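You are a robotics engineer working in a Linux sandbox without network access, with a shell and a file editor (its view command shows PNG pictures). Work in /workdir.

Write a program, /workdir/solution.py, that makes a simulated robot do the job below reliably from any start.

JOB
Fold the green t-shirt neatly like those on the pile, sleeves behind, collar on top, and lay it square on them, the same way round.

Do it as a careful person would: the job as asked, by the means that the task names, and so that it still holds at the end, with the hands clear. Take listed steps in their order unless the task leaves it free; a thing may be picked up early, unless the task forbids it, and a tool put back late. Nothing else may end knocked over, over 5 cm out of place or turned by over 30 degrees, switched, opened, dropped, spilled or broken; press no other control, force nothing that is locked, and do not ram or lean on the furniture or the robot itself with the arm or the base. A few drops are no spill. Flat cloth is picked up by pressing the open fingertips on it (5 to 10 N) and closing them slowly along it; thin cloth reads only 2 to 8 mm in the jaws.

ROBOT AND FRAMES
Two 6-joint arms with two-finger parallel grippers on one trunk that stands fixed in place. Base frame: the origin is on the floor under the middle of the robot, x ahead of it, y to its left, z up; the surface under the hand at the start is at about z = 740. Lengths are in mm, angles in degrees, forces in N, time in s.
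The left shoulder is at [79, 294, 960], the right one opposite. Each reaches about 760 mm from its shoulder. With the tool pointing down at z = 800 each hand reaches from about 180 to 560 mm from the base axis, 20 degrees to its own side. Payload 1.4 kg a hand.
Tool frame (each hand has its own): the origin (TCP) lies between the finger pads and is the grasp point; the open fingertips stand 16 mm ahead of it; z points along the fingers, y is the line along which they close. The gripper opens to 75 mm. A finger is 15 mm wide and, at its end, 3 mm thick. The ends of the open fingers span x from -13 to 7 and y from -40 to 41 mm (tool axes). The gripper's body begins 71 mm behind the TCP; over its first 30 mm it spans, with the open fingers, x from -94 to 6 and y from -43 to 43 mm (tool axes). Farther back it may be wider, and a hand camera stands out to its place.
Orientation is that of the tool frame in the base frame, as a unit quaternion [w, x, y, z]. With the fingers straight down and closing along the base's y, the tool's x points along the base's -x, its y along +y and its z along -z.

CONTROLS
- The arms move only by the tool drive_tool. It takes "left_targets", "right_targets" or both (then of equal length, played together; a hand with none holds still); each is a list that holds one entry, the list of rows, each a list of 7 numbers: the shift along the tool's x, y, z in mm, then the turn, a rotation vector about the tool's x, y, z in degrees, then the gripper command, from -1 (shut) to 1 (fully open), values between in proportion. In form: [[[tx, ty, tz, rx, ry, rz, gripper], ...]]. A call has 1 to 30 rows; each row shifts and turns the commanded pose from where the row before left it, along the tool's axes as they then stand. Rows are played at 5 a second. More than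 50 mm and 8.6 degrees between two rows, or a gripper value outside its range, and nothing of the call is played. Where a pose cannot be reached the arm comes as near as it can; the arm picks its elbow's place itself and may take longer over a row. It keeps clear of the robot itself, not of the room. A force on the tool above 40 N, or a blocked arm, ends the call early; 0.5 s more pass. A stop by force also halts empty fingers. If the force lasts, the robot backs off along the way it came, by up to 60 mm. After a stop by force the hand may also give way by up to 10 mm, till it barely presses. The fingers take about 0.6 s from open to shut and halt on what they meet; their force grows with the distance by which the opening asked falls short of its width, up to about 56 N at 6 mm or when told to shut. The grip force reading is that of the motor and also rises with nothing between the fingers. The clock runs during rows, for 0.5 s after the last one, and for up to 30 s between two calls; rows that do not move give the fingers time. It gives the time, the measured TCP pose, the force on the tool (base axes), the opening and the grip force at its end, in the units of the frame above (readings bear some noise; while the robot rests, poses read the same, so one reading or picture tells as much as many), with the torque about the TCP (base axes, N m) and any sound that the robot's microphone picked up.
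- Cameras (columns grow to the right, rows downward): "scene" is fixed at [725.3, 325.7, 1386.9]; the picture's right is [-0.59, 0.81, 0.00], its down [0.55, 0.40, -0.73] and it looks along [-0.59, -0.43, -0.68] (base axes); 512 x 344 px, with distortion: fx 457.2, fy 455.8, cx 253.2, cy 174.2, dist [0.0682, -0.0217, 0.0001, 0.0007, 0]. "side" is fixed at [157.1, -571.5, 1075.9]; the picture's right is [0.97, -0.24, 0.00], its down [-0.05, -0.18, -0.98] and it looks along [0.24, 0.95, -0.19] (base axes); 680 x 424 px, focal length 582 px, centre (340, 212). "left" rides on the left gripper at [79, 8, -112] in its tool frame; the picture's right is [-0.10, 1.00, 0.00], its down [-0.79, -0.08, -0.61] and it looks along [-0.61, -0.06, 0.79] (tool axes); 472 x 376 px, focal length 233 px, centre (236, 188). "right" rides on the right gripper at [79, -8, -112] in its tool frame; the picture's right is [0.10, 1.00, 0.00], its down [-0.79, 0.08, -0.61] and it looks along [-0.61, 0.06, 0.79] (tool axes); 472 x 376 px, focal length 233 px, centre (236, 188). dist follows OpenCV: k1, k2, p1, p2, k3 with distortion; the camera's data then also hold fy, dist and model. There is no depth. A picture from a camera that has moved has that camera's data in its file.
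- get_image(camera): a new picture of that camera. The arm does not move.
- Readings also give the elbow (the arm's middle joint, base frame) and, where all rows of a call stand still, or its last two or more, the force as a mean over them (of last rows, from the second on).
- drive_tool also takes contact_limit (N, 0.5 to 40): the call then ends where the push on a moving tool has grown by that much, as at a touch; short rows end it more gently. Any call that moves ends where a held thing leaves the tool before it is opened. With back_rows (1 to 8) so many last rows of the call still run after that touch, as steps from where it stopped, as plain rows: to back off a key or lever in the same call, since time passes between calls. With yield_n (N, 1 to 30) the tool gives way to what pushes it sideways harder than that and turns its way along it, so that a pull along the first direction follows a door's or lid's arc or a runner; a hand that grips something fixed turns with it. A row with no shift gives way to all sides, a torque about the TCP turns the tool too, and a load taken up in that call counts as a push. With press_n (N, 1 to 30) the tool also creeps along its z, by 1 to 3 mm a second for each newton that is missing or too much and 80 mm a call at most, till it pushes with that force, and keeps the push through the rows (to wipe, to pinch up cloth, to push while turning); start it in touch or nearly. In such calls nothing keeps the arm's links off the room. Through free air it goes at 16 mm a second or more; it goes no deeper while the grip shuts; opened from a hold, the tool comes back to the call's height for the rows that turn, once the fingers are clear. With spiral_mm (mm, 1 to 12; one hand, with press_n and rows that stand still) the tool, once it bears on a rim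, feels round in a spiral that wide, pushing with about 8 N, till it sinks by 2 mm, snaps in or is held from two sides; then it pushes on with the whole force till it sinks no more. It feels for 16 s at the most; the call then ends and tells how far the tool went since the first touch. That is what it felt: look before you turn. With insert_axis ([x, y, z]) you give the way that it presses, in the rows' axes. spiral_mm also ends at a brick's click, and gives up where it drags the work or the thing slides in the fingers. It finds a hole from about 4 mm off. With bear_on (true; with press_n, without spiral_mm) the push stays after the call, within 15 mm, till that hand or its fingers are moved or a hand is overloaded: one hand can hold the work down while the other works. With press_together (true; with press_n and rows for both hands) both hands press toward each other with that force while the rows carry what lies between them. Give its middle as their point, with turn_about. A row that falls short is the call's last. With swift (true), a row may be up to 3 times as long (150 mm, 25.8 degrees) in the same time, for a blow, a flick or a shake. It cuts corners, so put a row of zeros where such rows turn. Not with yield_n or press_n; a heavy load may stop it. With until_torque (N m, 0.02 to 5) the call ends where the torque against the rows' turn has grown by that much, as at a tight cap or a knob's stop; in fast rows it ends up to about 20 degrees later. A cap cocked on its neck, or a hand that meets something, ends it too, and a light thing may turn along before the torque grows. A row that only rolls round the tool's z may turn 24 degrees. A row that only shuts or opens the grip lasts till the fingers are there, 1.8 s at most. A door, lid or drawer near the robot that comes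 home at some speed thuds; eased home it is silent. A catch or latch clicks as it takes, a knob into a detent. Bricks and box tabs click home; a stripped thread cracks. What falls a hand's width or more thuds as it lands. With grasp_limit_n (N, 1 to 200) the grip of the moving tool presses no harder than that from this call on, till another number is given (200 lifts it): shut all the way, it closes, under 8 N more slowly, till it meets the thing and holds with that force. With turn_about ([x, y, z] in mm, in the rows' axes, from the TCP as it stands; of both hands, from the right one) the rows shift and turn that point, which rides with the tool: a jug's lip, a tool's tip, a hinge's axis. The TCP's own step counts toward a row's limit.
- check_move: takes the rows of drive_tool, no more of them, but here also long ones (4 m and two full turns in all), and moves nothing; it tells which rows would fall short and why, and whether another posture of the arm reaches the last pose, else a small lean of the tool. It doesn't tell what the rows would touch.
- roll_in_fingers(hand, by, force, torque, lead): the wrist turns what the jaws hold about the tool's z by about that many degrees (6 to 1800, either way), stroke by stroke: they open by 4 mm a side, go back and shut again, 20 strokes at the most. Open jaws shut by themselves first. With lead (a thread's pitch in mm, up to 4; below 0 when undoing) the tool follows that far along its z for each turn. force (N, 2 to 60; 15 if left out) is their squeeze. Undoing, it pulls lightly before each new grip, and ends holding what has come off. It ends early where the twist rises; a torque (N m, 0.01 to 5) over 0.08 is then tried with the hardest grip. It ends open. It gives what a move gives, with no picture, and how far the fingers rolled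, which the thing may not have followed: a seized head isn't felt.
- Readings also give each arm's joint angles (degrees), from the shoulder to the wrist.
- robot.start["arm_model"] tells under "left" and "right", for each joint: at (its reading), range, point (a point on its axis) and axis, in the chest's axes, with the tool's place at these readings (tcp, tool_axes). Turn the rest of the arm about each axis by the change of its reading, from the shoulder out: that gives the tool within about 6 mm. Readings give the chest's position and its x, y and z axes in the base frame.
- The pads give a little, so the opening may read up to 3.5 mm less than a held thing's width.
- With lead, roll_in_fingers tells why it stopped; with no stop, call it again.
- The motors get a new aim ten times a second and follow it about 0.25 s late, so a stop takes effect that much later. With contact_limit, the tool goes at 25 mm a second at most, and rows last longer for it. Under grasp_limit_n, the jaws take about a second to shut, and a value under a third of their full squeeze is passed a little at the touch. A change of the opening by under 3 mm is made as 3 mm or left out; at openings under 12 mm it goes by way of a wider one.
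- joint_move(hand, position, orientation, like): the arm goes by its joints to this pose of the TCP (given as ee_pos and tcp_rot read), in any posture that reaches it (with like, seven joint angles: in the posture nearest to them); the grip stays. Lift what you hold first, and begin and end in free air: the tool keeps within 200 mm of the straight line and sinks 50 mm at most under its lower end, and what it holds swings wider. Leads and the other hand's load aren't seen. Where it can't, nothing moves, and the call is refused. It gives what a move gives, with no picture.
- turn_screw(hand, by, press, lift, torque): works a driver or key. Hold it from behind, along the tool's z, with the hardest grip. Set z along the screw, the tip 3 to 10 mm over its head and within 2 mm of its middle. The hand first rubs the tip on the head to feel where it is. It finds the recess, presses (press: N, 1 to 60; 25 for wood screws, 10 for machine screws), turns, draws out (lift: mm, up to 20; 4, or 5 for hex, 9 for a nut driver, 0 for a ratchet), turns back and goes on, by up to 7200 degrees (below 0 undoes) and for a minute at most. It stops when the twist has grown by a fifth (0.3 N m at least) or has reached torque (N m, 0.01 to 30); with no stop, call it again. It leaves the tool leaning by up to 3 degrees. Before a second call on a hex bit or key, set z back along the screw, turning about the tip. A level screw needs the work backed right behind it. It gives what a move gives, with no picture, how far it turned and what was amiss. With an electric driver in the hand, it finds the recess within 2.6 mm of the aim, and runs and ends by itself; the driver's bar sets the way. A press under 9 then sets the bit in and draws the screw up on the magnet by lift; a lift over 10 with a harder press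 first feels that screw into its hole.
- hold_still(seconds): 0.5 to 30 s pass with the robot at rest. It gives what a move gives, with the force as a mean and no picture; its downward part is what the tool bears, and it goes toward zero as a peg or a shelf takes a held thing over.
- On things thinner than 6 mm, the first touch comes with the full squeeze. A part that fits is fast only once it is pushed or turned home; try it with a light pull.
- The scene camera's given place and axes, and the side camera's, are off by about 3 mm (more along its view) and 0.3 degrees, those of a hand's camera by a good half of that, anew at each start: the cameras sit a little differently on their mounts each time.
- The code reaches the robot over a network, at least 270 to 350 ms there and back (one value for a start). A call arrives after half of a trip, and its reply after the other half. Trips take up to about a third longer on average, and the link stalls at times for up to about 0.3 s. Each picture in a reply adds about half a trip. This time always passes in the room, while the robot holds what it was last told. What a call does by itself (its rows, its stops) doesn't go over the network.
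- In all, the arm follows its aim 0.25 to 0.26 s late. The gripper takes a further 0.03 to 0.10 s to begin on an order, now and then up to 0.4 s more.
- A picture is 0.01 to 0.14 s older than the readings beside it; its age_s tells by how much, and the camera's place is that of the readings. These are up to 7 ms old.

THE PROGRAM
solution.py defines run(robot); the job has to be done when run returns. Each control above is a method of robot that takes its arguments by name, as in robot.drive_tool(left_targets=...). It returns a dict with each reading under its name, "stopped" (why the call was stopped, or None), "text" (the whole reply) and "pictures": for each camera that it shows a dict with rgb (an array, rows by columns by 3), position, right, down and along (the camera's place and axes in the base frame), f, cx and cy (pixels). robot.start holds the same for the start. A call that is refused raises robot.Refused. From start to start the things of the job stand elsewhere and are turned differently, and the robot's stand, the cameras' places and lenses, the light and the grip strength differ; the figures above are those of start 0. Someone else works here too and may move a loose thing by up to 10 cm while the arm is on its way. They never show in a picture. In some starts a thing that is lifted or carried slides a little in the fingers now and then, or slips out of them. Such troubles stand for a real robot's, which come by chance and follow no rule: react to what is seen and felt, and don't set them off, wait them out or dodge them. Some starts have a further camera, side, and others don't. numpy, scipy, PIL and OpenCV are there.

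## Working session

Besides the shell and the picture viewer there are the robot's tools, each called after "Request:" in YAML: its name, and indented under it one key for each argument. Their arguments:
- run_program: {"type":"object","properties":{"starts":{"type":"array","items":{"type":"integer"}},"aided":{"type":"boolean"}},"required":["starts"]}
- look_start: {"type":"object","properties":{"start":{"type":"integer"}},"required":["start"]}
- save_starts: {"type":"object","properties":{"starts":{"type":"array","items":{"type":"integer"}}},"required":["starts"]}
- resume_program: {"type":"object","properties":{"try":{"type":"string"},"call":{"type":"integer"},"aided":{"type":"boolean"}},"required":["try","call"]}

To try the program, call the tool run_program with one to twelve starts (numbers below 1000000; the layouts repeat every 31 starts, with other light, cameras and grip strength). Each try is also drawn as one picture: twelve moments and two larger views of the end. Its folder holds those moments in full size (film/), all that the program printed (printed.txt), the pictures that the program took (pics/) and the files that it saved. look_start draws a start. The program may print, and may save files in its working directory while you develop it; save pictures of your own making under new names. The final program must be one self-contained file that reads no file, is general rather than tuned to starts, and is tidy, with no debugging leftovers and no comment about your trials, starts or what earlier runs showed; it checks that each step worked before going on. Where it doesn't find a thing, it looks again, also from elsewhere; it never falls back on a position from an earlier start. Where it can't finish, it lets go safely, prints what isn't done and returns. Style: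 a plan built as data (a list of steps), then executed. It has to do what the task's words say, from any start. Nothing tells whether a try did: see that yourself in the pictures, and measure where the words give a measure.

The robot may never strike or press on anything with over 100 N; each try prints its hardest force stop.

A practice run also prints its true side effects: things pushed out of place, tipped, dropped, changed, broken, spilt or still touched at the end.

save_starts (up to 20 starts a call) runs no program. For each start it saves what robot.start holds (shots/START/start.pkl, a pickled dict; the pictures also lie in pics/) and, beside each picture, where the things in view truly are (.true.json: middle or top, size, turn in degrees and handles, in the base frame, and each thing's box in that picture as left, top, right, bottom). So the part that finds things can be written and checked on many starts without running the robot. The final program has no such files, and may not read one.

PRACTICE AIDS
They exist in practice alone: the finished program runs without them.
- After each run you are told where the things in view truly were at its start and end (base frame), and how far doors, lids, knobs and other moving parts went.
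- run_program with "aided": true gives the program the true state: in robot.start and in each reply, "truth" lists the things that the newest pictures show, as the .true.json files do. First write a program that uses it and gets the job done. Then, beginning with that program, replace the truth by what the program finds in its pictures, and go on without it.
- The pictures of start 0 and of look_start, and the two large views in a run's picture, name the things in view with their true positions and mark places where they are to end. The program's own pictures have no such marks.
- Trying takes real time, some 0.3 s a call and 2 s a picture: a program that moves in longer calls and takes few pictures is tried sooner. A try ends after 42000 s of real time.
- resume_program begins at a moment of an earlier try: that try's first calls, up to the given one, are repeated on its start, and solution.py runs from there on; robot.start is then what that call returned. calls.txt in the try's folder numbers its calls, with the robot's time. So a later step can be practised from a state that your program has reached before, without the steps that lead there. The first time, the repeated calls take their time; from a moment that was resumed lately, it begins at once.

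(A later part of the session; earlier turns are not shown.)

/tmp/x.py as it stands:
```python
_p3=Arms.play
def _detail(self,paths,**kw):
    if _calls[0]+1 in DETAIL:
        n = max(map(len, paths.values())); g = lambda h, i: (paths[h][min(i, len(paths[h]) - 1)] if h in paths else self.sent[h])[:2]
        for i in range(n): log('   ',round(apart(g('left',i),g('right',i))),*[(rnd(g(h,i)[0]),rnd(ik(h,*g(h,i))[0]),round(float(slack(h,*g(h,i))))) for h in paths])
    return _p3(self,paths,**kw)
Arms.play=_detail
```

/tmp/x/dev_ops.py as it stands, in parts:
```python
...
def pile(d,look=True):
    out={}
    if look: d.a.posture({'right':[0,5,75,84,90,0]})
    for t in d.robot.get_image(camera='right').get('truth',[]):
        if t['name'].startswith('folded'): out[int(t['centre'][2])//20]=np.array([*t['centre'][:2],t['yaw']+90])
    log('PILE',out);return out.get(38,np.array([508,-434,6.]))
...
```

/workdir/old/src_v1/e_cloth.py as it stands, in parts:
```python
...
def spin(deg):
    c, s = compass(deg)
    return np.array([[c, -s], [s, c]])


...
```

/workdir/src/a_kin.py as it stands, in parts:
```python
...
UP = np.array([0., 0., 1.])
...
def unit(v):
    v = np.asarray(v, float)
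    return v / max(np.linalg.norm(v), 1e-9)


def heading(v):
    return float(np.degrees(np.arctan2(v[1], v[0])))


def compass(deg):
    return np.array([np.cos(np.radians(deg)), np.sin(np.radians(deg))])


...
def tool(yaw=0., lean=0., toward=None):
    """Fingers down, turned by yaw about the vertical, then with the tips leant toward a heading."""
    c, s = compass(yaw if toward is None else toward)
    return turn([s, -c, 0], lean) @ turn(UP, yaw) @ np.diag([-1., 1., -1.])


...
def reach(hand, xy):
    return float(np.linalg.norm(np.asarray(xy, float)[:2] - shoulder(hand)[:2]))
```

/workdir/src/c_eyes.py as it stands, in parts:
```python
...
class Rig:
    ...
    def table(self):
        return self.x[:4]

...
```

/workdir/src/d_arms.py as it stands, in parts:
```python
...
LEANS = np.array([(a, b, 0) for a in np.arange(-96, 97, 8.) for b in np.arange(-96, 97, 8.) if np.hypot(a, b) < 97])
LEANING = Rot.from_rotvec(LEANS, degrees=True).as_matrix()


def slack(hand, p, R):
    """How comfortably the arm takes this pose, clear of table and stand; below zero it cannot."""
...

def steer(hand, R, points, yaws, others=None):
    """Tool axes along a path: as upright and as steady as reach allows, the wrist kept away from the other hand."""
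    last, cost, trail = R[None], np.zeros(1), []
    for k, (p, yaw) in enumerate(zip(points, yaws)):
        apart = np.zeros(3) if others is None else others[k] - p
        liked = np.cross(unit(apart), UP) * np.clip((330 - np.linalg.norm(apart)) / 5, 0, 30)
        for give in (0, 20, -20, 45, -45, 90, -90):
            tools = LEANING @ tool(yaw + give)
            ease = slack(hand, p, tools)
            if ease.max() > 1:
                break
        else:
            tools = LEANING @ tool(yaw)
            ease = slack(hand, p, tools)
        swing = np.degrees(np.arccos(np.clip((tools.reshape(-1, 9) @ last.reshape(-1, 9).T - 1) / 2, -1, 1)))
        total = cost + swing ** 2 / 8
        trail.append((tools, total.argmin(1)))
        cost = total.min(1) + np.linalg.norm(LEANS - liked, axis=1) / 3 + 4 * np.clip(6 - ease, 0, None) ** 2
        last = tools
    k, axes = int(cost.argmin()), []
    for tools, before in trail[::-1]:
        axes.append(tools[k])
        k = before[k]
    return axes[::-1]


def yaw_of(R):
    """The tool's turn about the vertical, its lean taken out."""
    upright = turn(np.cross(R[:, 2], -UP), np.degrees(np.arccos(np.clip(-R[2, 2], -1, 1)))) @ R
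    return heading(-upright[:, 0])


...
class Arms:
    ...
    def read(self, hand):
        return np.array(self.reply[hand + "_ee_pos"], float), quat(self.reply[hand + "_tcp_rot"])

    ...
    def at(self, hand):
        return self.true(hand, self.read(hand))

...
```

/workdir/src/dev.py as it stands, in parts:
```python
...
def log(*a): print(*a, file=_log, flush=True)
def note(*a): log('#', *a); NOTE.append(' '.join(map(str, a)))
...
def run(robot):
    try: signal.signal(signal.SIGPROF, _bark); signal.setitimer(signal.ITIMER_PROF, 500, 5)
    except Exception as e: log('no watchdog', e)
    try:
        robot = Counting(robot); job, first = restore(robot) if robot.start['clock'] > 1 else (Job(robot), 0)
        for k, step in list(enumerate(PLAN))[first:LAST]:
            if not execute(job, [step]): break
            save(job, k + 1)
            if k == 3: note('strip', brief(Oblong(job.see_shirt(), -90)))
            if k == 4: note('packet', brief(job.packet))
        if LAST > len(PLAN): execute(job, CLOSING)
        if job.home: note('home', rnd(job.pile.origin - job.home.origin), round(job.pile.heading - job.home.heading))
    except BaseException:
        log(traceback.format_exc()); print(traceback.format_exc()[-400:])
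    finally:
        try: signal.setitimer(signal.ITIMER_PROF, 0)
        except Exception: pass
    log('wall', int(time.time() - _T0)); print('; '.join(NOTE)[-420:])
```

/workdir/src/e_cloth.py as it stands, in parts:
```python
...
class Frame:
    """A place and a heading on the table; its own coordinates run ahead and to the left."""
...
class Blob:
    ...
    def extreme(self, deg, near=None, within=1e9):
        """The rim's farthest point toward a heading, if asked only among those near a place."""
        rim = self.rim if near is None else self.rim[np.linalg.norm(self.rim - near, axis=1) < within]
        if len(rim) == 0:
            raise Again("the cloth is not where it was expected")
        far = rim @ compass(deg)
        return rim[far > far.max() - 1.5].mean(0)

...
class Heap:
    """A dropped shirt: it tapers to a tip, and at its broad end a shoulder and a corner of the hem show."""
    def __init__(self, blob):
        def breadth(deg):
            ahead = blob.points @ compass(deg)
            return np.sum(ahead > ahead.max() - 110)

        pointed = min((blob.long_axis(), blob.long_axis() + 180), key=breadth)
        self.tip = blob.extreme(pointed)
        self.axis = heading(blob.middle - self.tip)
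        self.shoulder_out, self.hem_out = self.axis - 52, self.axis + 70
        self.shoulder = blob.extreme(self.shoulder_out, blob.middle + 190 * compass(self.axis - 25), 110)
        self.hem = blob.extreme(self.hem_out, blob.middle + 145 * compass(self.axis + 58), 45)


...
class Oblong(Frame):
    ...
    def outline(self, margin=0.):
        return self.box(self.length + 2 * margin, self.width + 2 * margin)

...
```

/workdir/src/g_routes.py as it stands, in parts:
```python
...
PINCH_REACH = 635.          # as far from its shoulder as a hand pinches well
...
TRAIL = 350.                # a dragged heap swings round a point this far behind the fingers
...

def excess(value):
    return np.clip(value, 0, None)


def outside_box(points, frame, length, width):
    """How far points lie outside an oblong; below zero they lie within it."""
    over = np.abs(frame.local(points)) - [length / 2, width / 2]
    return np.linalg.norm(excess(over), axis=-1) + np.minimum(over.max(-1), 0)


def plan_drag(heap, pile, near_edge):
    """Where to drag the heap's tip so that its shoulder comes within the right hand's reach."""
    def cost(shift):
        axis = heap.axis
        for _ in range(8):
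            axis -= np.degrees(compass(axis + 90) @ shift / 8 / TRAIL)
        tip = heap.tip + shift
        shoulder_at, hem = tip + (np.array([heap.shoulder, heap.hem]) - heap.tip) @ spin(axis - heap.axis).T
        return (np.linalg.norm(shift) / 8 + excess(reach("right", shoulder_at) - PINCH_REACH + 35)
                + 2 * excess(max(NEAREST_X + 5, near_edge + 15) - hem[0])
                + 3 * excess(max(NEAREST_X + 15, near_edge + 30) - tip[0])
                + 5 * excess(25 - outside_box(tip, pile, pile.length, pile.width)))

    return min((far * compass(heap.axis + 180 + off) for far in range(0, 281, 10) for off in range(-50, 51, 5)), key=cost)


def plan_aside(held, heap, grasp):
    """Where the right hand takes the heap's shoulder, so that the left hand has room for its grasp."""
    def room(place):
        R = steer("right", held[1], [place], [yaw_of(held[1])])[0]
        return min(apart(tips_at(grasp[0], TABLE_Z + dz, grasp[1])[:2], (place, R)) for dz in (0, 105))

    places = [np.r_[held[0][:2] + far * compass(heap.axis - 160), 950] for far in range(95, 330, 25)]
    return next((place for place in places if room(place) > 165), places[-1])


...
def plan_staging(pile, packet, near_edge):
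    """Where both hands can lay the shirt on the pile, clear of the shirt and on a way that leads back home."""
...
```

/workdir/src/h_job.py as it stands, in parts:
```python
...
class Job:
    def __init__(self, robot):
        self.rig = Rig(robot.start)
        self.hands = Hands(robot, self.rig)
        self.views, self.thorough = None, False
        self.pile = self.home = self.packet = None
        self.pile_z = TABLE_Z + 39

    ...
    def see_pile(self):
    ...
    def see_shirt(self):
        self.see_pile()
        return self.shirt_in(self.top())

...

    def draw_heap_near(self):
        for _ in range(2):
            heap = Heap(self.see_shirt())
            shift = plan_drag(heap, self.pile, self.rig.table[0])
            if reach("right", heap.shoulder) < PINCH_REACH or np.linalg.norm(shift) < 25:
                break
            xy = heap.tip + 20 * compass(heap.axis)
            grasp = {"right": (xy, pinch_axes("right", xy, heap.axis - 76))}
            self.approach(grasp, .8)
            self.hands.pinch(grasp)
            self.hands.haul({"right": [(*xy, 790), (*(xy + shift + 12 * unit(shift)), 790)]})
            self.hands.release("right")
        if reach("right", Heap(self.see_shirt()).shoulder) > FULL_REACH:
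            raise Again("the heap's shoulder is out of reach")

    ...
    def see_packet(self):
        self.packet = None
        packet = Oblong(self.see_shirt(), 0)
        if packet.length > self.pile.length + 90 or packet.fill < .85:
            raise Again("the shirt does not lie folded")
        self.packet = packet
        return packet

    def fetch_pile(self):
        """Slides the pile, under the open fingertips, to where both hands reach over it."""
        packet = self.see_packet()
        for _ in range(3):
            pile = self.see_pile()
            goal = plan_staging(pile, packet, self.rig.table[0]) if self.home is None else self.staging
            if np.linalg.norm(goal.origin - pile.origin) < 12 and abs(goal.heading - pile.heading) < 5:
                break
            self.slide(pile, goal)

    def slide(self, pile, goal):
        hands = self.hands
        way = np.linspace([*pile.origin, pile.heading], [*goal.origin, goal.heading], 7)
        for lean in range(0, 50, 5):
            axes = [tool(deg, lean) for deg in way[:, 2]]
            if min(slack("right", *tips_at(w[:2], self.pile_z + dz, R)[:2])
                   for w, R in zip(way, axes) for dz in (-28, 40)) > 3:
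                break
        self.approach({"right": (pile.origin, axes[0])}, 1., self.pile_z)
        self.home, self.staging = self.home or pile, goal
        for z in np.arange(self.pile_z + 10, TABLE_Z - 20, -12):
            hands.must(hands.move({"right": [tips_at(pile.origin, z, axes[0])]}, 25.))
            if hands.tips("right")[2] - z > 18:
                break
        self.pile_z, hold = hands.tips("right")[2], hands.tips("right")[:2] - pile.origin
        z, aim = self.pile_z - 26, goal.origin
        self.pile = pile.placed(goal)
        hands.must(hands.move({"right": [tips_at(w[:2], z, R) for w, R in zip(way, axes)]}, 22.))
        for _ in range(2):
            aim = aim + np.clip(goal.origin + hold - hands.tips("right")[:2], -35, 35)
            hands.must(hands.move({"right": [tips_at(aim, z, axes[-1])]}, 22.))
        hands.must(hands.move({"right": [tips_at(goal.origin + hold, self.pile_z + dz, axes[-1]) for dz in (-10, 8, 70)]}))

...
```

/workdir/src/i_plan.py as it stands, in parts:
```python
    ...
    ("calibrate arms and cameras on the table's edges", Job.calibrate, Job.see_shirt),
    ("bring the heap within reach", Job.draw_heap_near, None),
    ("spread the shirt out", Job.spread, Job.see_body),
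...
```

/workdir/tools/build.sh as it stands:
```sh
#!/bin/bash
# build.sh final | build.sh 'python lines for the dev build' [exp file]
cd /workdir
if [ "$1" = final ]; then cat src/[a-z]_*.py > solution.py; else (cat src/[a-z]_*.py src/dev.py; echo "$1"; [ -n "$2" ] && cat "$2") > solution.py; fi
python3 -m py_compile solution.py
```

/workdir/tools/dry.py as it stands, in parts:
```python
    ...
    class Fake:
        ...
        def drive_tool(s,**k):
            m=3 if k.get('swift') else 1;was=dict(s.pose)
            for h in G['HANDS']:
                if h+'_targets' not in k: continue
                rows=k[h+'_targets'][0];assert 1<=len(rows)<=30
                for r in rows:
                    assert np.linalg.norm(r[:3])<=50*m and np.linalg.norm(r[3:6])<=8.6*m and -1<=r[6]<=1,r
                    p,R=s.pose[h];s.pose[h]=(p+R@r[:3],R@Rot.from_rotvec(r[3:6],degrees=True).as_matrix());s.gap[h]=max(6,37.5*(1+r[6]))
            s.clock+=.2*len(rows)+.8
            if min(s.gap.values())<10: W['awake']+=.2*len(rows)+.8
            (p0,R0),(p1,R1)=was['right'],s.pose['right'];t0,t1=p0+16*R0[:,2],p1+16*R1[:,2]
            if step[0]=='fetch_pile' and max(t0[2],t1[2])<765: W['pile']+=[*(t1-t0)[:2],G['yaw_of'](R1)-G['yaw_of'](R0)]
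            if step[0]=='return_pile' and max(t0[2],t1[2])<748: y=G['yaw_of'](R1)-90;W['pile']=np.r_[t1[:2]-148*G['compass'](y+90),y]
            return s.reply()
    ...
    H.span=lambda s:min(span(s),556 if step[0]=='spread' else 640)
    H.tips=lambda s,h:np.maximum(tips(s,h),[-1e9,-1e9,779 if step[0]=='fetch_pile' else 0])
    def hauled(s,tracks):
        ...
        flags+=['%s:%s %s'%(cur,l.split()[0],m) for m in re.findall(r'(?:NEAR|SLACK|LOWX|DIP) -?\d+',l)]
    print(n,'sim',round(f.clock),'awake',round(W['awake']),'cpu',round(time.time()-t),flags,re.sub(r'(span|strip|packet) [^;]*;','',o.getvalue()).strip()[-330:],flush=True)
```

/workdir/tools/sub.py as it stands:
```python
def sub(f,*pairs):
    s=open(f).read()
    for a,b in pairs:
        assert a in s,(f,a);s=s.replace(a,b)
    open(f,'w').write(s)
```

```bash
cd /workdir && python3 - <<'E'
import sys;sys.path.insert(0,'tools')
from sub import sub
sub('src/g_routes.py',('''        tip = heap.tip + shift
        shoulder_at, hem = tip + (np.array([heap.shoulder, heap.hem]) - heap.tip) @ spin(axis - heap.axis).T
''','''        tip, shoulder_at, hem, *rim = heap.tip + shift + points @ spin(axis - heap.axis).T
'''),("outside_box(tip, pile, pile.length, pile.width)))","outside_box(np.array(rim), pile, pile.length, pile.width).min()))"),
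('''    def cost(shift):
        axis''','''    points = np.vstack([heap.tip, heap.shoulder, heap.hem, heap.rim[::12]]) - heap.tip

    def cost(shift):
        axis'''))
sub('src/e_cloth.py',("        self.tip = blob.extreme(pointed)","        self.rim, self.tip = blob.rim, blob.extreme(pointed)"))
E
tools/build.sh 'DETAIL=(169,) if START==9 else (51,52)' /tmp/x.py && timeout 280 python3 tools/dry.py 2 3 8 9; for n in 2 3; do echo "--- $n"; grep -E "^(heap|pinched)" /tmp/dry/x_start$n/log.txt | uniq | head -5 | cut -c1-120;done;  for n in 8 9; do grep -E "^    " /tmp/dry/x_start$n/log.txt | cut -c1-150 | awk 'NR%2==0 || /^c/'; done; grep ^pile /tmp/dry/x_start9/log.txt | uniq
```

```text
2 sim 240 awake 118 cpu 5 ['calibrate:c13 DIP 877', 'spread:c73 NEAR 117', 'spread:c75 NEAR 102', 'spread:c76 NEAR 108', 'spread:c77 NEAR 111', 'stack:c188 SLACK -1'] home [2, -1] 1
3 sim 255 awake 115 cpu 5 ['calibrate:c13 DIP 877', 'stack:c188 SLACK -1'] home [2, 0] -1
8 sim 238 awake 106 cpu 5 ['calibrate:c13 DIP 877', 'spread:c52 NEAR 139', 'spread:c54 NEAR 146', 'stack:c167 SLACK -1'] home [2, 0] 1
9 sim 218 awake 106 cpu 5 ['calibrate:c13 DIP 877', 'stack:c167 SLACK -1', 'stack:c169 NEAR 94', 'stack:c170 NEAR 94', 'return_pile:c171 NEAR 118'] home [0, -1] -1
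--- 2
heap [[526, -137], [475, 278], [294, 149]] 108 reach 712 area 79456
pinched [('right', [520, -118], 32, [0, 0], 6.0)]
heap [[769, -250], [557, 111], [442, -80]] 131 reach 645 area 79556
pinched [('right', [566, 93], 64, [0, 0], 6.0)]
pinched [('left', [463, -72], 21, [0, 0], 6.0)]
--- 3
heap [[463, -232], [510, 191], [305, 102]] 94 reach 666 area 81512
pinched [('right', [461, -212], 18, [0, 0], 6.0)]
heap [[420, -278], [516, 138], [304, 74]] 87 reach 632 area 81556
pinched [('right', [510, 119], 35, [0, 0], 6.0)]
pinched [('left', [324, 65], -23, [0, 0], 6.0)]
    275 ([371, 171, 834], [57, 55, 59, 36, 90, -6], 20)
    310 ([422, 119, 874], [49, 50, 59, 41, 86, -13], 20)
    358 ([473, 66, 914], [41, 50, 51, 51, 82, -20], 13)
    413 ([524, 13, 954], [34, 45, 52, 49, 84, -27], 14)
    294 ([396, 286, 1021], [-6, 13, 81, 79, 86, 55], 9)
    214 ([371, 170, 955], [13, 21, 87, 73, 82, 51], 15)
    143 ([296, 77, 892], [32, 29, 93, 68, 78, 46], 20)
    161 ([552, -129, 1119], [37, 40, 51, 14, 70, -22], 14) ([595, -286, 1118], [-4, 25, 58, 54, 58, -96], 19)
    161 ([497, -144, 1064], [43, 36, 60, 20, 74, -22], 21) ([540, -301, 1062], [-7, 16, 77, 54, 56, -102], 16)
    158 ([441, -160, 1009], [48, 37, 64, 26, 78, -21], 25) ([485, -316, 1007], [-7, 10, 93, 54, 64, -107], 11)
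    153 ([386, -175, 954], [54, 40, 64, 33, 80, -17], 24) ([429, -331, 951], [-7, 5, 107, 53, 72, -109], 9)
    132 ([330, -190, 899], [59, 48, 59, 41, 81, -13], 20) ([374, -347, 896], [-6, -4, 130, 38, 80, -110], 8)
    120 ([275, -205, 843], [66, 47, 74, 26, 84, -7], 18) ([318, -362, 840], [-6, -9, 150, 23, 88, -110], 8)
    94 ([241, -215, 821], [71, 54, 63, 37, 90, -4], 8) ([284, -372, 818], [-2, -10, 160, 13, 97, -108], 8)
pile [466, -433] 14 L347 W276 neck5 fill0.97
pile [420, -250] 15 L346 W276 neck4 fill0.97
pile [466, -433] 13 L346 W276 neck4 fill0.97
```

```bash
cd /workdir && python3 - <<'E'
import sys;sys.path.insert(0,'tools')
from sub import sub
s=open('src/d_arms.py').read()
a=s.index('def steer(');b=s.index('def yaw_of')
s=s[:a]+'''def steer(hand, R, points, yaws, others=None):
    """Tool axes along a path: as upright and as steady as reach allows, the wrist kept away from the other hand."""
    last, cost, trail = R[None], np.zeros(1), []
    for k, (p, yaw) in enumerate(zip(points, yaws)):
        other = 1e3 * UP if others is None else others[k] - p
        liked = np.cross(unit(other), UP) * np.clip((330 - np.linalg.norm(other)) / 5, 0, 30)
        tools = np.concatenate([LEANING @ tool(yaw + give) for give in GIVES])
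        intrusion = tools @ [-44, 0, -80] @ unit(other) - (np.linalg.norm(other) - ARMS_APART) / 2
        own = (np.add.outer(.8 * np.abs(GIVES), np.linalg.norm(LEANS - liked, axis=1) / 3).ravel()
               + 4 * excess(6 - slack(hand, p, tools)) ** 2 + 2 * excess(intrusion))
        best = np.argsort(own)[:700]
        tools = tools[best]
        swing = np.degrees(np.arccos(np.clip((tools.reshape(-1, 9) @ last.reshape(-1, 9).T - 1) / 2, -1, 1)))
        total = cost + swing ** 2 / 8
        trail.append((tools, total.argmin(1)))
        last, cost = tools, total.min(1) + own[best]
    k, axes = int(cost.argmin()), []
    for tools, before in trail[::-1]:
        axes.append(tools[k])
        k = before[k]
    return axes[::-1]


'''+s[b:]
s=s.replace('''LEANING = Rot.from_rotvec(LEANS, degrees=True).as_matrix()
''','''LEANING = Rot.from_rotvec(LEANS, degrees=True).as_matrix()
GIVES = np.array([0, 12, -12, 25, -25, 45, -45, 80, -80])       # by which its yaw may give way
ARMS_APART = 156.           # the least distance between the two arms' middle lines
''')
open('src/d_arms.py','w').write(s)
sub('src/g_routes.py',('''def excess(value):
    return np.clip(value, 0, None)


''',''),("for dz in (0, 105))","for dz in (0, 105, 160))"),("range(95, 330, 25)","range(95, 350, 25)"),("room(place) > 165","room(place) > ARMS_APART + 15"),
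('''    """Where to drag the heap's tip so that its shoulder comes within the right hand's reach."""''','''    """By what to drag the heap's tip so that its shoulder comes within the right hand's reach, and where that ends."""'''),
('''    def cost(shift):
        axis = heap.axis
        for _ in range(8):
            axis -= np.degrees(compass(axis + 90) @ shift / 8 / TRAIL)
        tip, shoulder_at, hem, *rim = heap.tip + shift + points @ spin(axis - heap.axis).T
''','''    def dragged(shift):
        axis = heap.axis
        for _ in range(8):
            axis -= np.degrees(compass(axis + 90) @ shift / 8 / TRAIL)
        return heap.tip + shift + points @ spin(axis - heap.axis).T

    def cost(shift):
        tip, shoulder_at, hem, *rim = dragged(shift)
'''),('''    return min((far * compass(heap.axis + 180 + off) for far in range(0, 281, 10) for off in range(-50, 51, 5)), key=cost)''',
'''    best = min((far * compass(heap.axis + off) for far in range(0, 281, 10) for off in range(130, 196, 5)), key=cost)
    return best, dragged(best)[1]'''))
sub('src/a_kin.py',('''def heading(v):''','''def excess(value):
    return np.clip(value, 0, None)


def heading(v):'''))
sub('src/h_job.py',('''    def draw_heap_near(self):
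        for _ in range(2):
            heap = Heap(self.see_shirt())
            shift = plan_drag(heap, self.pile, self.rig.table[0])
''','''    def make_room(self):
        """Slides the pile aside if it stands where the heap has to be drawn to."""
        heap = Heap(self.see_shirt())
        if reach("right", plan_drag(heap, self.pile, self.rig.table[0])[1]) > PINCH_REACH + 5:
            room = self.pile.outline()[:, 1].min() - self.rig.table[2]
            self.slide(self.pile, Frame(self.pile.at(0, -min(room - 20, 130)), self.pile.heading))

    def draw_heap_near(self):
        for _ in range(2):
            heap = Heap(self.see_shirt())
            shift, _ = plan_drag(heap, self.pile, self.rig.table[0])
'''),('''        packet = self.see_packet()
        for _ in range(3):
            pile = self.see_pile()
            goal = plan_staging(pile, packet, self.rig.table[0]) if self.home is None else self.staging
''','''        packet = self.see_packet()
        goal = plan_staging(self.home or self.pile, packet, self.rig.table[0])
        for _ in range(3):
            pile = self.see_pile()
'''),("self.home, self.staging = self.home or pile, goal","self.home = self.home or pile"),
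('''        self.packet = None
        packet = Oblong''','''        self.packet = None
        packet = Oblong'''))
sub('src/i_plan.py',('''    ("bring the heap within reach"''','''    ("make room beside the heap", Job.make_room, None),
    ("bring the heap within reach"'''))
sub('src/dev.py',("if k == 3: note('strip'","if step[1].__name__ == 'fold_sides': note('strip'"),("if k == 4: note('packet'","if step[1].__name__ == 'fold_across': note('packet'"))
sub('tools/dry.py',("step[0]=='fetch_pile' and","step[0] in('fetch_pile','make_room') and"),("if step[0]=='fetch_pile' else","if step[0] in('fetch_pile','make_room') else"),("    print(n,'sim'","    flags=[x for x in flags if 'DIP 877' not in x and 'SLACK -1' != x[-8:]]\n    print(n,'sim'"))
E
tools/build.sh '' && timeout 400 python3 tools/dry.py; grep -E "^(heap|pinched|pile)" /tmp/dry/x_start2/log.txt | uniq | head -9 | cut -c1-120
```

```text
0 sim 257 awake 116 cpu 6 [] home [0, -1] -1
1 sim 257 awake 116 cpu 6 [] home [2, -1] -1
2 sim 261 awake 116 cpu 6 [] home [0, 0] 1
3 sim 255 awake 115 cpu 6 [] home [2, 0] -1
4 sim 256 awake 115 cpu 6 [] home [2, -1] 1
5 sim 257 awake 116 cpu 6 [] home [-2, 0] 1
6 sim 259 awake 115 cpu 6 [] home [2, -1] 0
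7 sim 238 awake 106 cpu 6 [] home [1, -1] -1
8 sim 238 awake 106 cpu 6 [] home [2, 0] 1
9 sim 218 awake 106 cpu 6 [] home [0, -1] -1
10 sim 256 awake 116 cpu 6 [] home [3, -1] 0
11 sim 263 awake 116 cpu 6 [] home [2, -1] 1
pile [441, -371] -8 L347 W276 neck6 fill0.97
heap [[526, -137], [475, 278], [294, 149]] 108 reach 712 area 79456
pile [424, -500] -8 L347 W276 neck4 fill0.97
heap [[526, -137], [475, 278], [294, 149]] 108 reach 712 area 79456
pinched [('right', [520, -118], 32, [0, 0], 6.0)]
pile [424, -500] -8 L347 W276 neck4 fill0.97
heap [[458, -348], [524, 64], [315, -8]] 92 reach 589 area 79496
pile [424, -500] -8 L347 W276 neck4 fill0.97
heap [[458, -348], [524, 64], [315, -8]] 92 reach 589 area 79496
```

Request:
run_program:
  starts: [341,349,322,323]

```text
start 341: the program ran to its end; ended at 456 s after 319 calls; force stops 6, the hardest at 55 N; side effects: none; picture: runs/029_start341/film.png
truly, at the start (base frame, mm): green t-shirt middle [424.0, 78.0, 761.0], its own corners (two of the hem, then the upper outer ends) [[334.0, 193.0, 741.0], [448.0, 83.0, 745.0], [302.0, 122.0, 744.0], [417.0, 260.0, 741.0]], the middle of its top edge [537.0, 116.0, 741.0], 24% lying open
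truly, at the end (base frame, mm): green t-shirt middle [494.0, -427.0, 795.0], its own corners (two of the hem, then the upper outer ends) [[607.0, -403.0, 795.0], [600.0, -487.0, 781.0], [656.0, -559.0, 741.0], [565.0, -418.0, 796.0]], the middle of its top edge [658.0, -355.0, 801.0], 29% lying open; folded green t-shirt middle [495.0, -423.0, 769.0], turned -81.0 degrees; folded green t-shirt middle [497.0, -411.0, 749.0], turned -84.0 degrees
ardest at 55 N; c302 stops so far: 6, the hardest at 55 N; c303 stops so far: 6, the hardest at 55 N; c304 stops so far: 6, the hardest at 55 N; c305 stops so far: 6, the hardest at 55 N; c307 stops so far: 6, the hardest at 55 N; c310 stops so far: 6, the hardest at 55 N; c313 stops so far: 6, the hardest at 55 N; c316 stops so far: 6, the hardest at 55 N; c319 stops so far: 6, the hardest at 55 N; home [-6, 5] -182

start 349: the program ran to its end; ended at 110 s after 104 calls; force stops 0; side effects: none; picture: runs/029_start349/film.png
truly, at the start (base frame, mm): green t-shirt middle [389.0, -13.0, 761.0], its own corners (two of the hem, then the upper outer ends) [[249.0, 29.0, 741.0], [405.0, 5.0, 745.0], [264.0, -48.0, 744.0], [279.0, 131.0, 741.0]], the middle of its top edge [460.0, 82.0, 741.0], 24% lying open; folded green t-shirt middle [472.0, -517.0, 769.0], turned -72.0 degrees; folded green t-shirt middle [472.0, -514.0, 749.0], turned -74.0 degrees
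truly, at the end (base frame, mm): green t-shirt middle [389.0, -13.0, 761.0], its own corners (two of the hem, then the upper outer ends) [[249.0, 29.0, 741.0], [405.0, 5.0, 745.0], [264.0, -48.0, 744.0], [279.0, 131.0, 741.0]], the middle of its top edge [460.0, 82.0, 741.0], 24% lying open; folded green t-shirt middle [472.0, -517.0, 769.0], turned -72.0 degrees; folded green t-shirt middle [472.0, -514.0, 749.0], turned -74.0 degrees
Not done: spread the shirt out (the cloth has been moved).
spread Again the cloth has been moved; spread Again the cloth has been moved; spread Again the cloth has been moved

start 322: the program ran to its end; ended at 116 s after 104 calls; force stops 0; side effects: none; picture: runs/029_start322/film.png
truly, at the start (base frame, mm): green t-shirt middle [407.0, 17.0, 761.0], its own corners (two of the hem, then the upper outer ends) [[277.0, 84.0, 741.0], [426.0, 32.0, 745.0], [278.0, 6.0, 744.0], [324.0, 179.0, 741.0]], the middle of its top edge [494.0, 99.0, 741.0], 24% lying open; folded green t-shirt middle [495.0, -427.0, 769.0], turned -107.0 degrees; folded green t-shirt middle [498.0, -416.0, 749.0], turned -109.0 degrees
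truly, at the end (base frame, mm): green t-shirt middle [407.0, 17.0, 761.0], its own corners (two of the hem, then the upper outer ends) [[277.0, 84.0, 741.0], [426.0, 32.0, 745.0], [278.0, 6.0, 744.0], [324.0, 179.0, 741.0]], the middle of its top edge [494.0, 99.0, 741.0], 24% lying open; folded green t-shirt middle [495.0, -427.0, 769.0], turned -107.0 degrees; folded green t-shirt middle [498.0, -416.0, 749.0], turned -109.0 degrees
Not done: spread the shirt out (the cloth has been moved).
spread Again the cloth has been moved; spread Again the cloth has been moved; spread Again the cloth has been moved

start 323: the program ran to its end; ended at 486 s after 369 calls; force stops 9, the hardest at 70 N; side effects: none; picture: runs/029_start323/film.png
truly, at the start (base frame, mm): green t-shirt middle [369.0, 40.0, 761.0], its own corners (two of the hem, then the upper outer ends) [[240.0, 108.0, 741.0], [388.0, 55.0, 745.0], [240.0, 30.0, 744.0], [287.0, 202.0, 741.0]], the middle of its top edge [456.0, 121.0, 741.0], 24% lying open
truly, at the end (base frame, mm): green t-shirt middle [425.0, 174.0, 759.0], its own corners (two of the hem, then the upper outer ends) [[562.0, 213.0, 744.0], [535.0, 78.0, 744.0], [502.0, 156.0, 761.0], [517.0, 169.0, 754.0]], the middle of its top edge [595.0, 193.0, 750.0], 26% lying open; folded green t-shirt middle [505.0, -450.0, 769.0], turned -75.0 degrees; folded green t-shirt middle [506.0, -446.0, 749.0], turned -77.0 degrees
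Not done: lay the shirt on the pile (the fingers did not get hold of the cloth).
e hardest at 70 N; c352 stops so far: 9, the hardest at 70 N; c353 stops so far: 9, the hardest at 70 N; c354 stops so far: 9, the hardest at 70 N; c355 stops so far: 9, the hardest at 70 N; c357 stops so far: 9, the hardest at 70 N; c360 stops so far: 9, the hardest at 70 N; c363 stops so far: 9, the hardest at 70 N; c366 stops so far: 9, the hardest at 70 N; c369 stops so far: 9, the hardest at 70 N; home [-1, 3] 1
```

```bash
cd /workdir && ls runs/029_start341 && sed -i 's/stops so far[^]]*\]//' runs/029_start*/log.txt && grep -vE "^c[0-9]+ [0-9]+s r[0-9]+ n[0-9]+ (\[')? *$" runs/029_start341/log.txt | uniq | cut -c1-200
```

```text
calls.txt
film
film.png
log.txt
pics
printed.txt
rig.pkl
solution.py
step1.pkl
step2.pkl
step3.pkl
step4.pkl
step5.pkl
step6.pkl
step7.pkl
step8.pkl
top00_calibrate.npz
top00_calibrate.png
top01_draw_heap_near.npz
top01_draw_heap_near.png
top02_spread.npz
top02_spread.png
top03_fold_sides.npz
top03_fold_sides.png
top04_fold_sides.npz
top04_fold_sides.png
top05_fold_across.npz
top05_fold_across.png
top06_fetch_pile.npz
top06_fetch_pile.png
top07_stack.npz
top07_stack.png
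top08_stack.npz
top08_stack.png
top09_return_pile.npz
top09_return_pile.png
top10_return_pile.npz
top10_return_pile.png
top11_return_pile.npz
top11_return_pile.png
== calibrate
c1 2s r1 n4      | l [353, 298, 1078] l18 e[2, -2, -6] F[1, -1, -4] g75.1 | r [352, -299, 1081] l19 e[1, 0, -3] F[0, 1, -3] g75.1
c10 10s r1 n4      | l [410, 409, 894] l25 e[3, 0, 6] F[1, 1, 2] g75.1 | r [408, -410, 895] l25 e[2, -1, 7] F[-2, 0, 1] g75.1
c13 14s r2 n7     DIP 877 | l [495, 361, 884] l14 e[-1, 0, 2] F[-8, -1, -1] g75.1 | r [494, -361, 884] l14 e[-2, 0, 2] F[-9, 2, -2] g75.1
c16 16s r1 n3      | l [388, 279, 965] l5 e[5, 1, -1] F[6, 1, 2] g75.1 | r [388, -281, 962] l4 e[5, -3, -3] F[2, -1, 1] g75.1
fit 0.92 [ 192.3  888.4 -707.2  588.2   -0.6    0.5   -0.9    0.3   -0.8   -1.3    6.1    0.3   -1.2   -1.3   -0.    -0.1    0.    -0.2   -0.6    0.4    0.6    1.5    0.1    1.5    0.8    0.1    0.1  
   -0.     0.     0.     0.     0.     0.     0. ]
pile [492, -438] 6 L348 W276 neck1 fill0.97
CHECKPOINT 1 call 45 wall 45
== make_room
pile [492, -438] 6 L348 W276 neck1 fill0.97
heap [[375, -164], [547, 229], [324, 204]] 77 reach 719 area 81828
CHECKPOINT 2 call 45 wall 46
== draw_heap_near
pile [492, -438] 6 L348 W276 neck1 fill0.97
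heap [[375, -164], [547, 229], [324, 204]] 77 reach 719 area 81828
c47 49s r2 n6      | r [382, -145, 866] l0 e[3, 0, 5] F[2, 0, 3] g68.0
c49 51s r15 n3      | r [383, -144, 776] l0 e[4, 1, 6] F[0, -1, 2] g68.0
c50 54s r87 n10      | r [384, -136, 761] l2 e[7, 10, 15] F[-1, 0, 6] g5.4
pinched [('right', [380, -145], 1, [5, 9], 5.4)]
c51 56s r50 n5      | r [289, -259, 789] l1 e[3, 5, -1] F[5, 2, -2] g5.2
c52 58s r41 n5      | r [282, -262, 856] l0 e[-4, 2, -4] F[-1, 1, -3] g30.2
c53 60s r1 n6      | r [310, -599, 1061] l15 e[0, 0, 0] F[-4, 7, -5] g74.5
pile [493, -439] 5 L347 W276 neck3 fill0.98
heap [[269, -279], [548, 78], [297, 86]] 64 reach 617 area 95612
pile [493, -439] 5 L347 W276 neck3 fill0.98
heap [[269, -279], [548, 78], [297, 86]] 64 reach 617 area 95612
CHECKPOINT 3 call 66 wall 259
== spread
pile [493, -439] 5 L347 W276 neck3 fill0.98
heap [[269, -279], [548, 78], [297, 86]] 64 reach 617 area 95612
c68 77s r1 n7      | r [525, 58, 862] l32 e[-2, -4, 3] F[-12, -11, -2] g59.6
c70 80s r16 n3      | r [530, 63, 778] l30 e[3, 2, 10] F[-8, -6, 2] g59.6
c71 82s r76 n10      | r [531, 65, 759] l31 e[7, 5, 15] F[-2, -1, 3] g6.5
pinched [('right', [534, 63], 12, [5, 4], 6.5)]
c72 85s r61 n8      | r [510, -81, 944] l32 e[2, 3, -6] F[7, 4, 1] g4.1
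c73 88s r46 n8      | l [316, 70, 867] l1 e[4, -1, 6] F[0, -1, 3] g49.0
c75 90s r30 n3      | l [322, 62, 776] l0 e[2, -3, 6] F[-1, 0, 3] g49.0
c76 92s r62 n10      | l [316, 60, 763] l2 e[-1, -8, 16] F[0, -2, 10] g6.3
pinched [('left', [319, 66], -46, [-3, -6], 6.3)]
c77 96s r70 n14      | r [424, -152, 1045] l17 e[4, 3, -5] F[2, 2, 0] g4.1 | l [418, 332, 1048] l15 e[-2, -3, -2] F[-7, -2, -3] g4.3
c78 97s r17 n1      | l [417, 360, 1050] l15 e[-3, -17, -1] F[-9, -7, -7] g4.3 | r [422, -185, 1047] l18 e[2, 13, -3] F[6, 5, 3] g4.3
# span 545
c79 101s r42 n12      | l [277, 358, 1277] l60 e[2, -7, -3] F[1, -5, 4] g4.1 | r [277, -181, 1280] l61 e[2, 5, 0] F[1, 0, 4] g4.1
c81 106s r61 n18      | l [690, 358, 788] l42 e[0, -7, 3] F[6, -1, -1] g4.1 | r [690, -176, 792] l44 e[0, 10, 7] F[-8, 0, 1] g4.1
c82 108s r26 n5      | l [688, 363, 840] l42 e[-2, -2, -14] F[4, -1, -2] g30.2 | r [687, -183, 838] l42 e[-3, 2, -17] F[-6, 0, -1] g30.2
c83 111s r6 n9      | r [314, -601, 1057] l15 e[4, -2, -4] F[1, 0, 0] g75.1
c85 114s r2 n7      | l [446, 93, 1111] l29 e[5, 3, -4] F[2, 0, 2] g75.1 | r [366, -534, 1084] l26 e[-1, -5, -4] F[2, -4, 2] g75.1
pile [492, -438] 6 L347 W276 neck3 fill0.97
body [322, 407] -96 fit 1.00 area 0.80
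CHECKPOINT 4 call 96 wall 799
== fold_sides
pile [492, -438] 6 L347 W276 neck3 fill0.97
body [322, 407] -96 fit 1.00 area 0.80
c98 129s r1 n4      | l [404, 384, 867] l1 e[3, 1, 6] F[0, 0, 2] g45.0
c100 131s r1 n3      | l [404, 383, 775] l0 e[3, 0, 5] F[1, 1, 2] g45.0
c101 134s r31 n10      | l [404, 382, 759] l1 e[5, 0, 13] F[-3, -1, 7] g3.2
pinched [('left', [401, 383], 84, [3, -1], 3.2)]
peak [577, 72]
c102 136s r34 n7      | l [398, 596, 777] l0 e[1, -6, 2] F[-8, -8, 1] g3.2
peak [650, 127]
c109 145s r53 n10      | r [294, 4, 867] l1 e[-1, 1, 6] F[0, 0, 2] g45.0
c110 147s r19 n3      | r [295, 5, 777] l1 e[0, 1, 7] F[0, 0, 2] g45.0
c111 150s r46 n10      | r [296, 5, 759] l0 e[2, 3, 13] F[-2, -2, 6] g4.7
pinched [('right', [294, 4], 84, [2, 2], 4.7)]
c112 152s r48 n8      | l [401, 435, 946] l0 e[1, 0, -4] F[6, 3, 1] g3.2 | r [398, -172, 942] l0 e[-2, 3, -8] F[-6, -2, -4] g3.2
c113 153s r18 n1      | l [397, 445, 952] l1 e[-3, -13, 2] F[-6, -6, -4] g3.2 | r [403, -187, 947] l1 e[3, 11, -3] F[6, 6, 2] g3.2
c114 154s r21 n1      | l [396, 450, 950] l3 e[-4, -19, 0] F[-6, -8, -3] g3.2 | r [404, -192, 946] l2 e[3, 17, -4] F[4, 6, 1] g3.2
# span 642
c115 158s r70 n13      | l [275, 440, 1235] l49 e[0, -9, -5] F[3, -3, 6] g3.1 | r [275, -180, 1238] l51 e[0, 9, -1] F[2, 0, 4] g3.2
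c117 162s r55 n10      | l [545, 438, 1038] l37 e[-5, -11, -3] F[-6, -2, -2] g3.1 | r [540, -181, 1054] l44 e[-10, 8, -6] F[-8, 0, -6] g3.2
c118 165s r77 n13      | l [292, 442, 772] l1 e[4, -6, 0] F[2, -2, 1] g3.1 | r [294, -182, 773] l12 e[6, 7, 1] F[2, 2, 0] g3.1
c119 167s r34 n5      | l [287, 445, 836] l0 e[-1, -4, -6] F[2, -1, -3] g30.1 | r [284, -191, 838] l10 e[-4, -2, -4] F[0, 0, -4] g30.1
c120 170s r6 n11      | r [310, -598, 1064] l15 e[-1, 1, 3] F[-5, 8, -7] g74.9
c122 173s r2 n7      | l [439, 94, 1116] l29 e[-2, 3, 1] F[-8, 2, -6] g75.1 | r [366, -534, 1085] l25 e[0, -5, -4] F[6, -7, 6] g74.9
pile [492, -438] 5 L349 W276 neck3 fill0.97
strip [416, 111] -89 L663 W277 neck41 fill1.00 [[132, -143], [140, -138], [134, -142]]
CHECKPOINT 5 call 133 wall 1452
pile [492, -438] 5 L349 W276 neck3 fill0.97
# strip [416, 111] -89 L663 W277 neck41 fill1.00
== fold_across
pile [492, -438] 5 L349 W276 neck3 fill0.97
strip [416, 111] -89 L663 W277 neck41 fill1.00 [[132, -143], [140, -138], [134, -142]]
c135 188s r1 n6      | r [328, 144, 863] l17 e[-4, -3, 3] F[-2, 0, -1] g74.9
c137 191s r4 n3      | r [333, 148, 780] l15 e[1, 1, 11] F[0, -2, 2] g74.9
c138 194s r61 n10      | r [335, 149, 763] l16 e[4, 3, 17] F[0, 0, 4] g6.7
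pinched [('right', [336, 147], 1, [4, 2], 6.7)]
c139 196s r53 n5      | r [337, 138, 768] l44 e[1, 1, -2] F[3, 5, -3] g6.1
c140 198s r59 n6      | l [494, 148, 866] l0 e[-2, 0, 5] F[-12, 3, -1] g75.1
c141 199s r40 n3      | l [500, 145, 780] l1 e[4, -3, 10] F[1, -1, 2] g75.1
c142 202s r78 n10      | l [496, 148, 762] l1 e[4, -3, 16] F[-8, 2, 5] g6.1
pinched [('left', [496, 148], 1, [0, -1], 6.1)]
c143 204s r39 n4      | l [499, 118, 872] l23 e[-2, 5, -8] F[5, -1, -2] g6.1 | r [332, 94, 871] l39 e[-1, -3, -9] F[-1, -1, -4] g5.9
c144 209s r106 n20      | l [609, 241, 1132] l50 e[-3, -3, -3] F[-14, -4, -8] g5.2 | r [606, 77, 1128] l84 e[-6, 1, -7] F[-13, -5, -6] g5.8
c146 213s r76 n13      | l [293, 245, 783] l33 e[12, 1, 4] F[1, -2, 6] g5.0 | r [288, 79, 787] l50 e[5, 3, 9] F[2, 0, 3] g5.8
c147 215s r23 n5      | l [280, 242, 846] l33 e[-2, -3, -2] F[0, -1, -3] g37.1 | r [281, 72, 842] l48 e[-1, -4, -6] F[0, 0, -3] g37.8
c148 218s r3 n12      | r [312, -599, 1062] l15 e[1, 0, 1] F[1, -1, -1] g74.9
c150 221s r1 n5      | l [439, 93, 1116] l30 e[-2, 3, 1] F[-8, 2, -6] g75.1 | r [366, -534, 1084] l25 e[-1, -5, -4] F[4, -7, 5] g74.9
pile [492, -439] 5 L347 W276 neck3 fill0.97
packet [441, 157] -3 L364 W265 neck44 fill0.99 [[128, -127], [132, -128], [136, -149]]
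CHECKPOINT 6 call 161 wall 2022
# packet [441, 157] -3 L364 W265 neck44 fill0.99
== fetch_pile
pile [492, -439] 5 L347 W276 neck3 fill0.97
packet [441, 157] -3 L364 W265 neck44 fill0.99 [[128, -127], [132, -128], [136, -149]]
pile [492, -439] 5 L347 W276 neck3 fill0.97
c163 237s r2 n6      | r [490, -437, 904] l7 e[-3, 2, 7] F[-9, 2, -1] g74.9
c165 239s r1 n4      | r [490, -441, 809] l0 e[-3, -2, 4] F[-11, 3, 0] g74.9
c166 240s r1 n1      | r [494, -442, 800] l0 e[1, -3, 7] F[0, -1, 2] g74.9
c167 241s r1 n1      | r [495, -442, 794] l1 e[3, -3, 13] F[3, -1, 4] g74.9
c168 242s r2 n1      | r [495, -442, 792] l1 e[3, -4, 23] F[8, -2, 8] g74.7
c169 246s r6 n13      | r [466, -215, 794] l5 e[17, -25, 27] F[0, -6, 12] g74.2
c170 247s r2 n2      | r [457, -189, 793] l4 e[22, -22, 27] F[7, -5, 13] g74.2
c171 248s r2 n1      | r [457, -189, 793] l5 e[26, -17, 27] F[7, -3, 12] g74.3
c172 250s r2 n4      | r [450, -196, 855] l1 e[-4, -2, -7] F[-1, 0, -3] g74.9
c173 252s r2 n7      | r [310, -601, 1052] l14 e[-1, -2, -9] F[-2, 1, -3] g74.9
pile [459, -193] 6 L349 W276 neck2 fill0.97
CHECKPOINT 7 call 186 wall 2060
== stack
pile [459, -193] 6 L349 W276 neck2 fill0.97
c187 269s r3 n11      | l [264, 256, 859] l27 e[1, 3, -1] F[3, 0, 2] g56.0 | r [255, 79, 865] l28 e[1, 1, 6] F[2, 1, 3] g55.8
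c189 271s r6 n3      | l [267, 253, 770] l28 e[5, 0, 2] F[-2, 1, 4] g56.0 | r [255, 81, 775] l29 e[0, 3, 7] F[0, 0, 2] g55.8
c190 273s r19 n10 ['  SLACK -3   | l [265, 254, 763] l28 e[-9, 1, 13] F[0, 1, 2] g56.0 | r [255, 81, 765] l29 e[-15, 5, 15] F[0, 0, 0] g47.9
c191 274s r25 n4 ['  SLACK -3   | l [263, 253, 769] l28 e[5, 0, 1] F[3, 1, -4] g56.0 | r [253, 77, 766] l28 e[-1, 1, -2] F[0, 1, -3] g55.8
c192 276s r25 n10 ['  SLACK -5   | l [260, 253, 762] l28 e[-14, 1, 15] F[-1, 0, 2] g48.1 | r [255, 81, 764] l29 e[-15, 6, 17] F[-1, 1, 2] g47.9
c193 277s r29 n4 ['  SLACK -3   | l [261, 253, 768] l28 e[3, 0, 0] F[3, 3, -2] g56.0 | r [255, 77, 765] l28 e[1, 1, -3] F[1, 3, -3] g55.8
c194 279s r26 n10 ['  SLACK -6   | l [259, 252, 763] l28 e[-15, 0, 19] F[-1, 1, 3] g48.1 | r [256, 80, 764] l29 e[-14, 4, 20] F[0, 0, 0] g47.9
c195 281s r26 n4 ['  SLACK -3   | l [258, 252, 766] l28 e[0, -1, -2] F[1, -1, -4] g56.0 | r [256, 79, 765] l28 e[3, 2, -3] F[2, 3, -3] g55.8
# stack Again the fingers did not get hold of the cloth
c196 282s r19 n3 ['     | l [252, 253, 870] l31 e[-6, 0, -6] F[-1, -2, -2] g75.1 | r [256, 74, 867] l24 e[0, -4, -8] F[-2, -6, -1] g74.9
c197 285s r2 n11 ['     | l [371, 388, 1092] l17 e[-1, -5, 0] F[-5, -3, -6] g75.1 | r [360, -400, 1080] l14 e[1, 3, -6] F[-2, 1, -5] g74.9
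pile [459, -192] 6 L348 W276 neck2 fill0.97
c221 311s r3 n11 ['     | l [262, 253, 860] l27 e[0, -1, 1] F[4, -1, 1] g56.0 | r [255, 80, 865] l28 e[1, 1, 6] F[1, 2, 2] g55.8
c223 314s r4 n3 ['     | l [264, 253, 771] l27 e[1, 0, 3] F[0, -1, 3] g56.0 | r [255, 82, 775] l28 e[1, 4, 7] F[0, 1, 3] g55.8
c224 316s r30 n10 ['  SLACK -3   | l [261, 253, 762] l28 e[-16, 0, 12] F[-2, 0, 6] g40.1 | r [255, 81, 763] l29 e[-15, 6, 13] F[0, 0, 1] g31.7
c225 317s r24 n4 ['  SLACK -2   | l [260, 253, 767] l28 e[-2, 0, -1] F[2, 1, -3] g56.2 | r [256, 77, 765] l28 e[3, 1, -4] F[1, 3, -3] g56.7
c226 319s r21 n10 ['  SLACK -5   | l [261, 253, 763] l28 e[-16, 0, 16] F[-1, 1, 1] g56.0 | r [257, 78, 764] l28 e[-13, 3, 17] F[-1, 0, 1] g48.8
c227 320s r24 n4 ['  SLACK -2   | l [259, 253, 767] l28 e[-2, 0, -1] F[3, -1, -3] g56.2 | r [257, 77, 765] l28 e[4, 1, -3] F[2, 1, -3] g56.7
c228 322s r20 n10 ['  SLACK -6   | l [259, 253, 762] l28 e[-18, 1, 18] F[0, 0, 3] g56.2 | r [258, 78, 764] l28 e[-11, 3, 19] F[1, 1, 0] g48.6
c229 324s r20 n4 ['  SLACK -2   | l [263, 252, 767] l28 e[2, -1, -1] F[4, 1, -2] g56.2 | r [258, 77, 765] l28 e[5, 1, -3] F[2, 2, -3] g56.5
# stack Again the fingers did not get hold of the cloth
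c230 325s r16 n3 ['     | l [259, 250, 871] l30 e[-4, -2, -6] F[1, 0, -2] g75.1 | r [258, 75, 868] l24 e[0, -2, -7] F[-1, -2, -3] g74.5
c231 328s r2 n11 ['     | l [370, 388, 1094] l18 e[-2, -6, 2] F[0, -1, -2] g75.1 | r [360, -402, 1082] l14 e[2, 1, -4] F[0, 2, -1] g74.5
pile [459, -192] 6 L348 W276 neck2 fill0.97
c255 355s r3 n11 ['     | l [264, 251, 860] l27 e[2, -2, 1] F[4, -1, 1] g56.0 | r [255, 80, 865] l28 e[1, 2, 6] F[-1, -1, 2] g56.5
c257 357s r4 n3 ['     | l [267, 253, 771] l27 e[5, 0, 2] F[0, -2, 2] g56.0 | r [254, 81, 774] l28 e[-1, 2, 6] F[1, 0, 3] g56.5
c258 360s r44 n10 ['  SLACK -3   | l [291, 247, 762] l30 e[17, -5, 12] F[-7, 4, 20] g6.8 | r [270, 86, 762] l30 e[0, 9, 12] F[-5, -6, 4] g4.3
c259 362s r27 n4 ['  SLACK -1   | r [258, 79, 765] l28 e[3, 2, -3] F[3, 4, -2] g56.5
c260 365s r42 n10 ['  SLACK -5   | r [272, 87, 762] l30 e[1, 11, 15] F[-3, -4, 5] g3.1
c261 366s r22 n4 ['  SLACK -1   | r [260, 78, 766] l28 e[5, 1, -3] F[5, 6, -4] g56.3
c262 369s r41 n10 ['  SLACK -6   | r [272, 88, 761] l31 e[1, 11, 17] F[-4, -4, 6] g3.1
pinched [('left', [264, 246], -95, [30, -7], 6.8), ('right', [257, 86], 89, [18, 10], 3.1)]
c263 374s r67 n20 ['     | l [614, -97, 1160] l87 e[-10, -6, -17] F[-12, 8, -6] g6.5 | r [635, -253, 1176] l72 e[-7, 1, -1] F[-6, 1, -3] g3.1
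c265 378s r50 n13 ['     | l [296, -132, 819] l54 e[8, -3, 5] F[1, 3, 4] g6.5 | r [312, -294, 816] l42 e[5, -2, 1] F[3, 0, 0] g3.1
c266 380s r23 n5 ['     | l [287, -127, 873] l52 e[-2, 2, -11] F[0, 2, -3] g37.4 | r [303, -292, 880] l42 e[-3, -1, -4] F[-1, 3, -3] g37.1
CHECKPOINT 8 call 266 wall 2780
== return_pile
c267 386s r3 n11 ['     | r [311, -598, 1062] l15 e[0, 1, 0] F[0, 2, -2] g75.1
c269 389s r2 n11 ['     | l [438, 83, 1106] l28 e[-3, -7, -9] F[-6, 1, -5] g75.1 | r [364, -535, 1085] l26 e[-2, -5, -3] F[2, -4, 3] g75.1
pile [466, -198] 2 L369 W289 neck4 fill0.98
c282 403s r2 n11 ['     | r [457, -6, 882] l17 e[-2, -4, 6] F[-9, -10, -1] g75.1
c283 406s r1 n6 ['     | r [435, -27, 760] l19 e[8, 8, 23] F[5, 8, 6] g74.9
c284 409s r24 n12 ['     | r [459, -195, 758] l21 e[-2, 5, 0] F[5, 5, -1] g75.1
c285 411s r7 n4 ['     | r [453, -159, 870] l22 e[-1, -4, -7] F[1, 1, -2] g75.1
c286 414s r2 n11 ['     | r [311, -601, 1053] l14 e[1, -2, -9] F[-2, 4, -5] g75.1
pile [484, -353] 4 L368 W288 neck3 fill0.99
c301 430s r2 n11 ['     | r [466, -160, 880] l21 e[-3, -2, 4] F[-8, -6, 0] g75.1
c302 432s r1 n5 ['     | r [470, -158, 764] l21 e[1, 0, 7] F[-2, -2, 2] g75.1
c303 435s r22 n8 ['     | r [473, -274, 758] l21 e[-1, 5, 0] F[5, 4, 1] g75.1
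c304 436s r8 n4 ['     | r [466, -239, 868] l21 e[-4, -4, -8] F[-2, 0, -3] g75.1
c305 440s r2 n11 ['     | r [310, -603, 1053] l14 e[-1, -4, -8] F[-3, 4, -6] g75.1
pile [487, -434] -177 L370 W287 neck-29 fill0.99
== let_go
# home [-6, 5] -182
wall 2895
```

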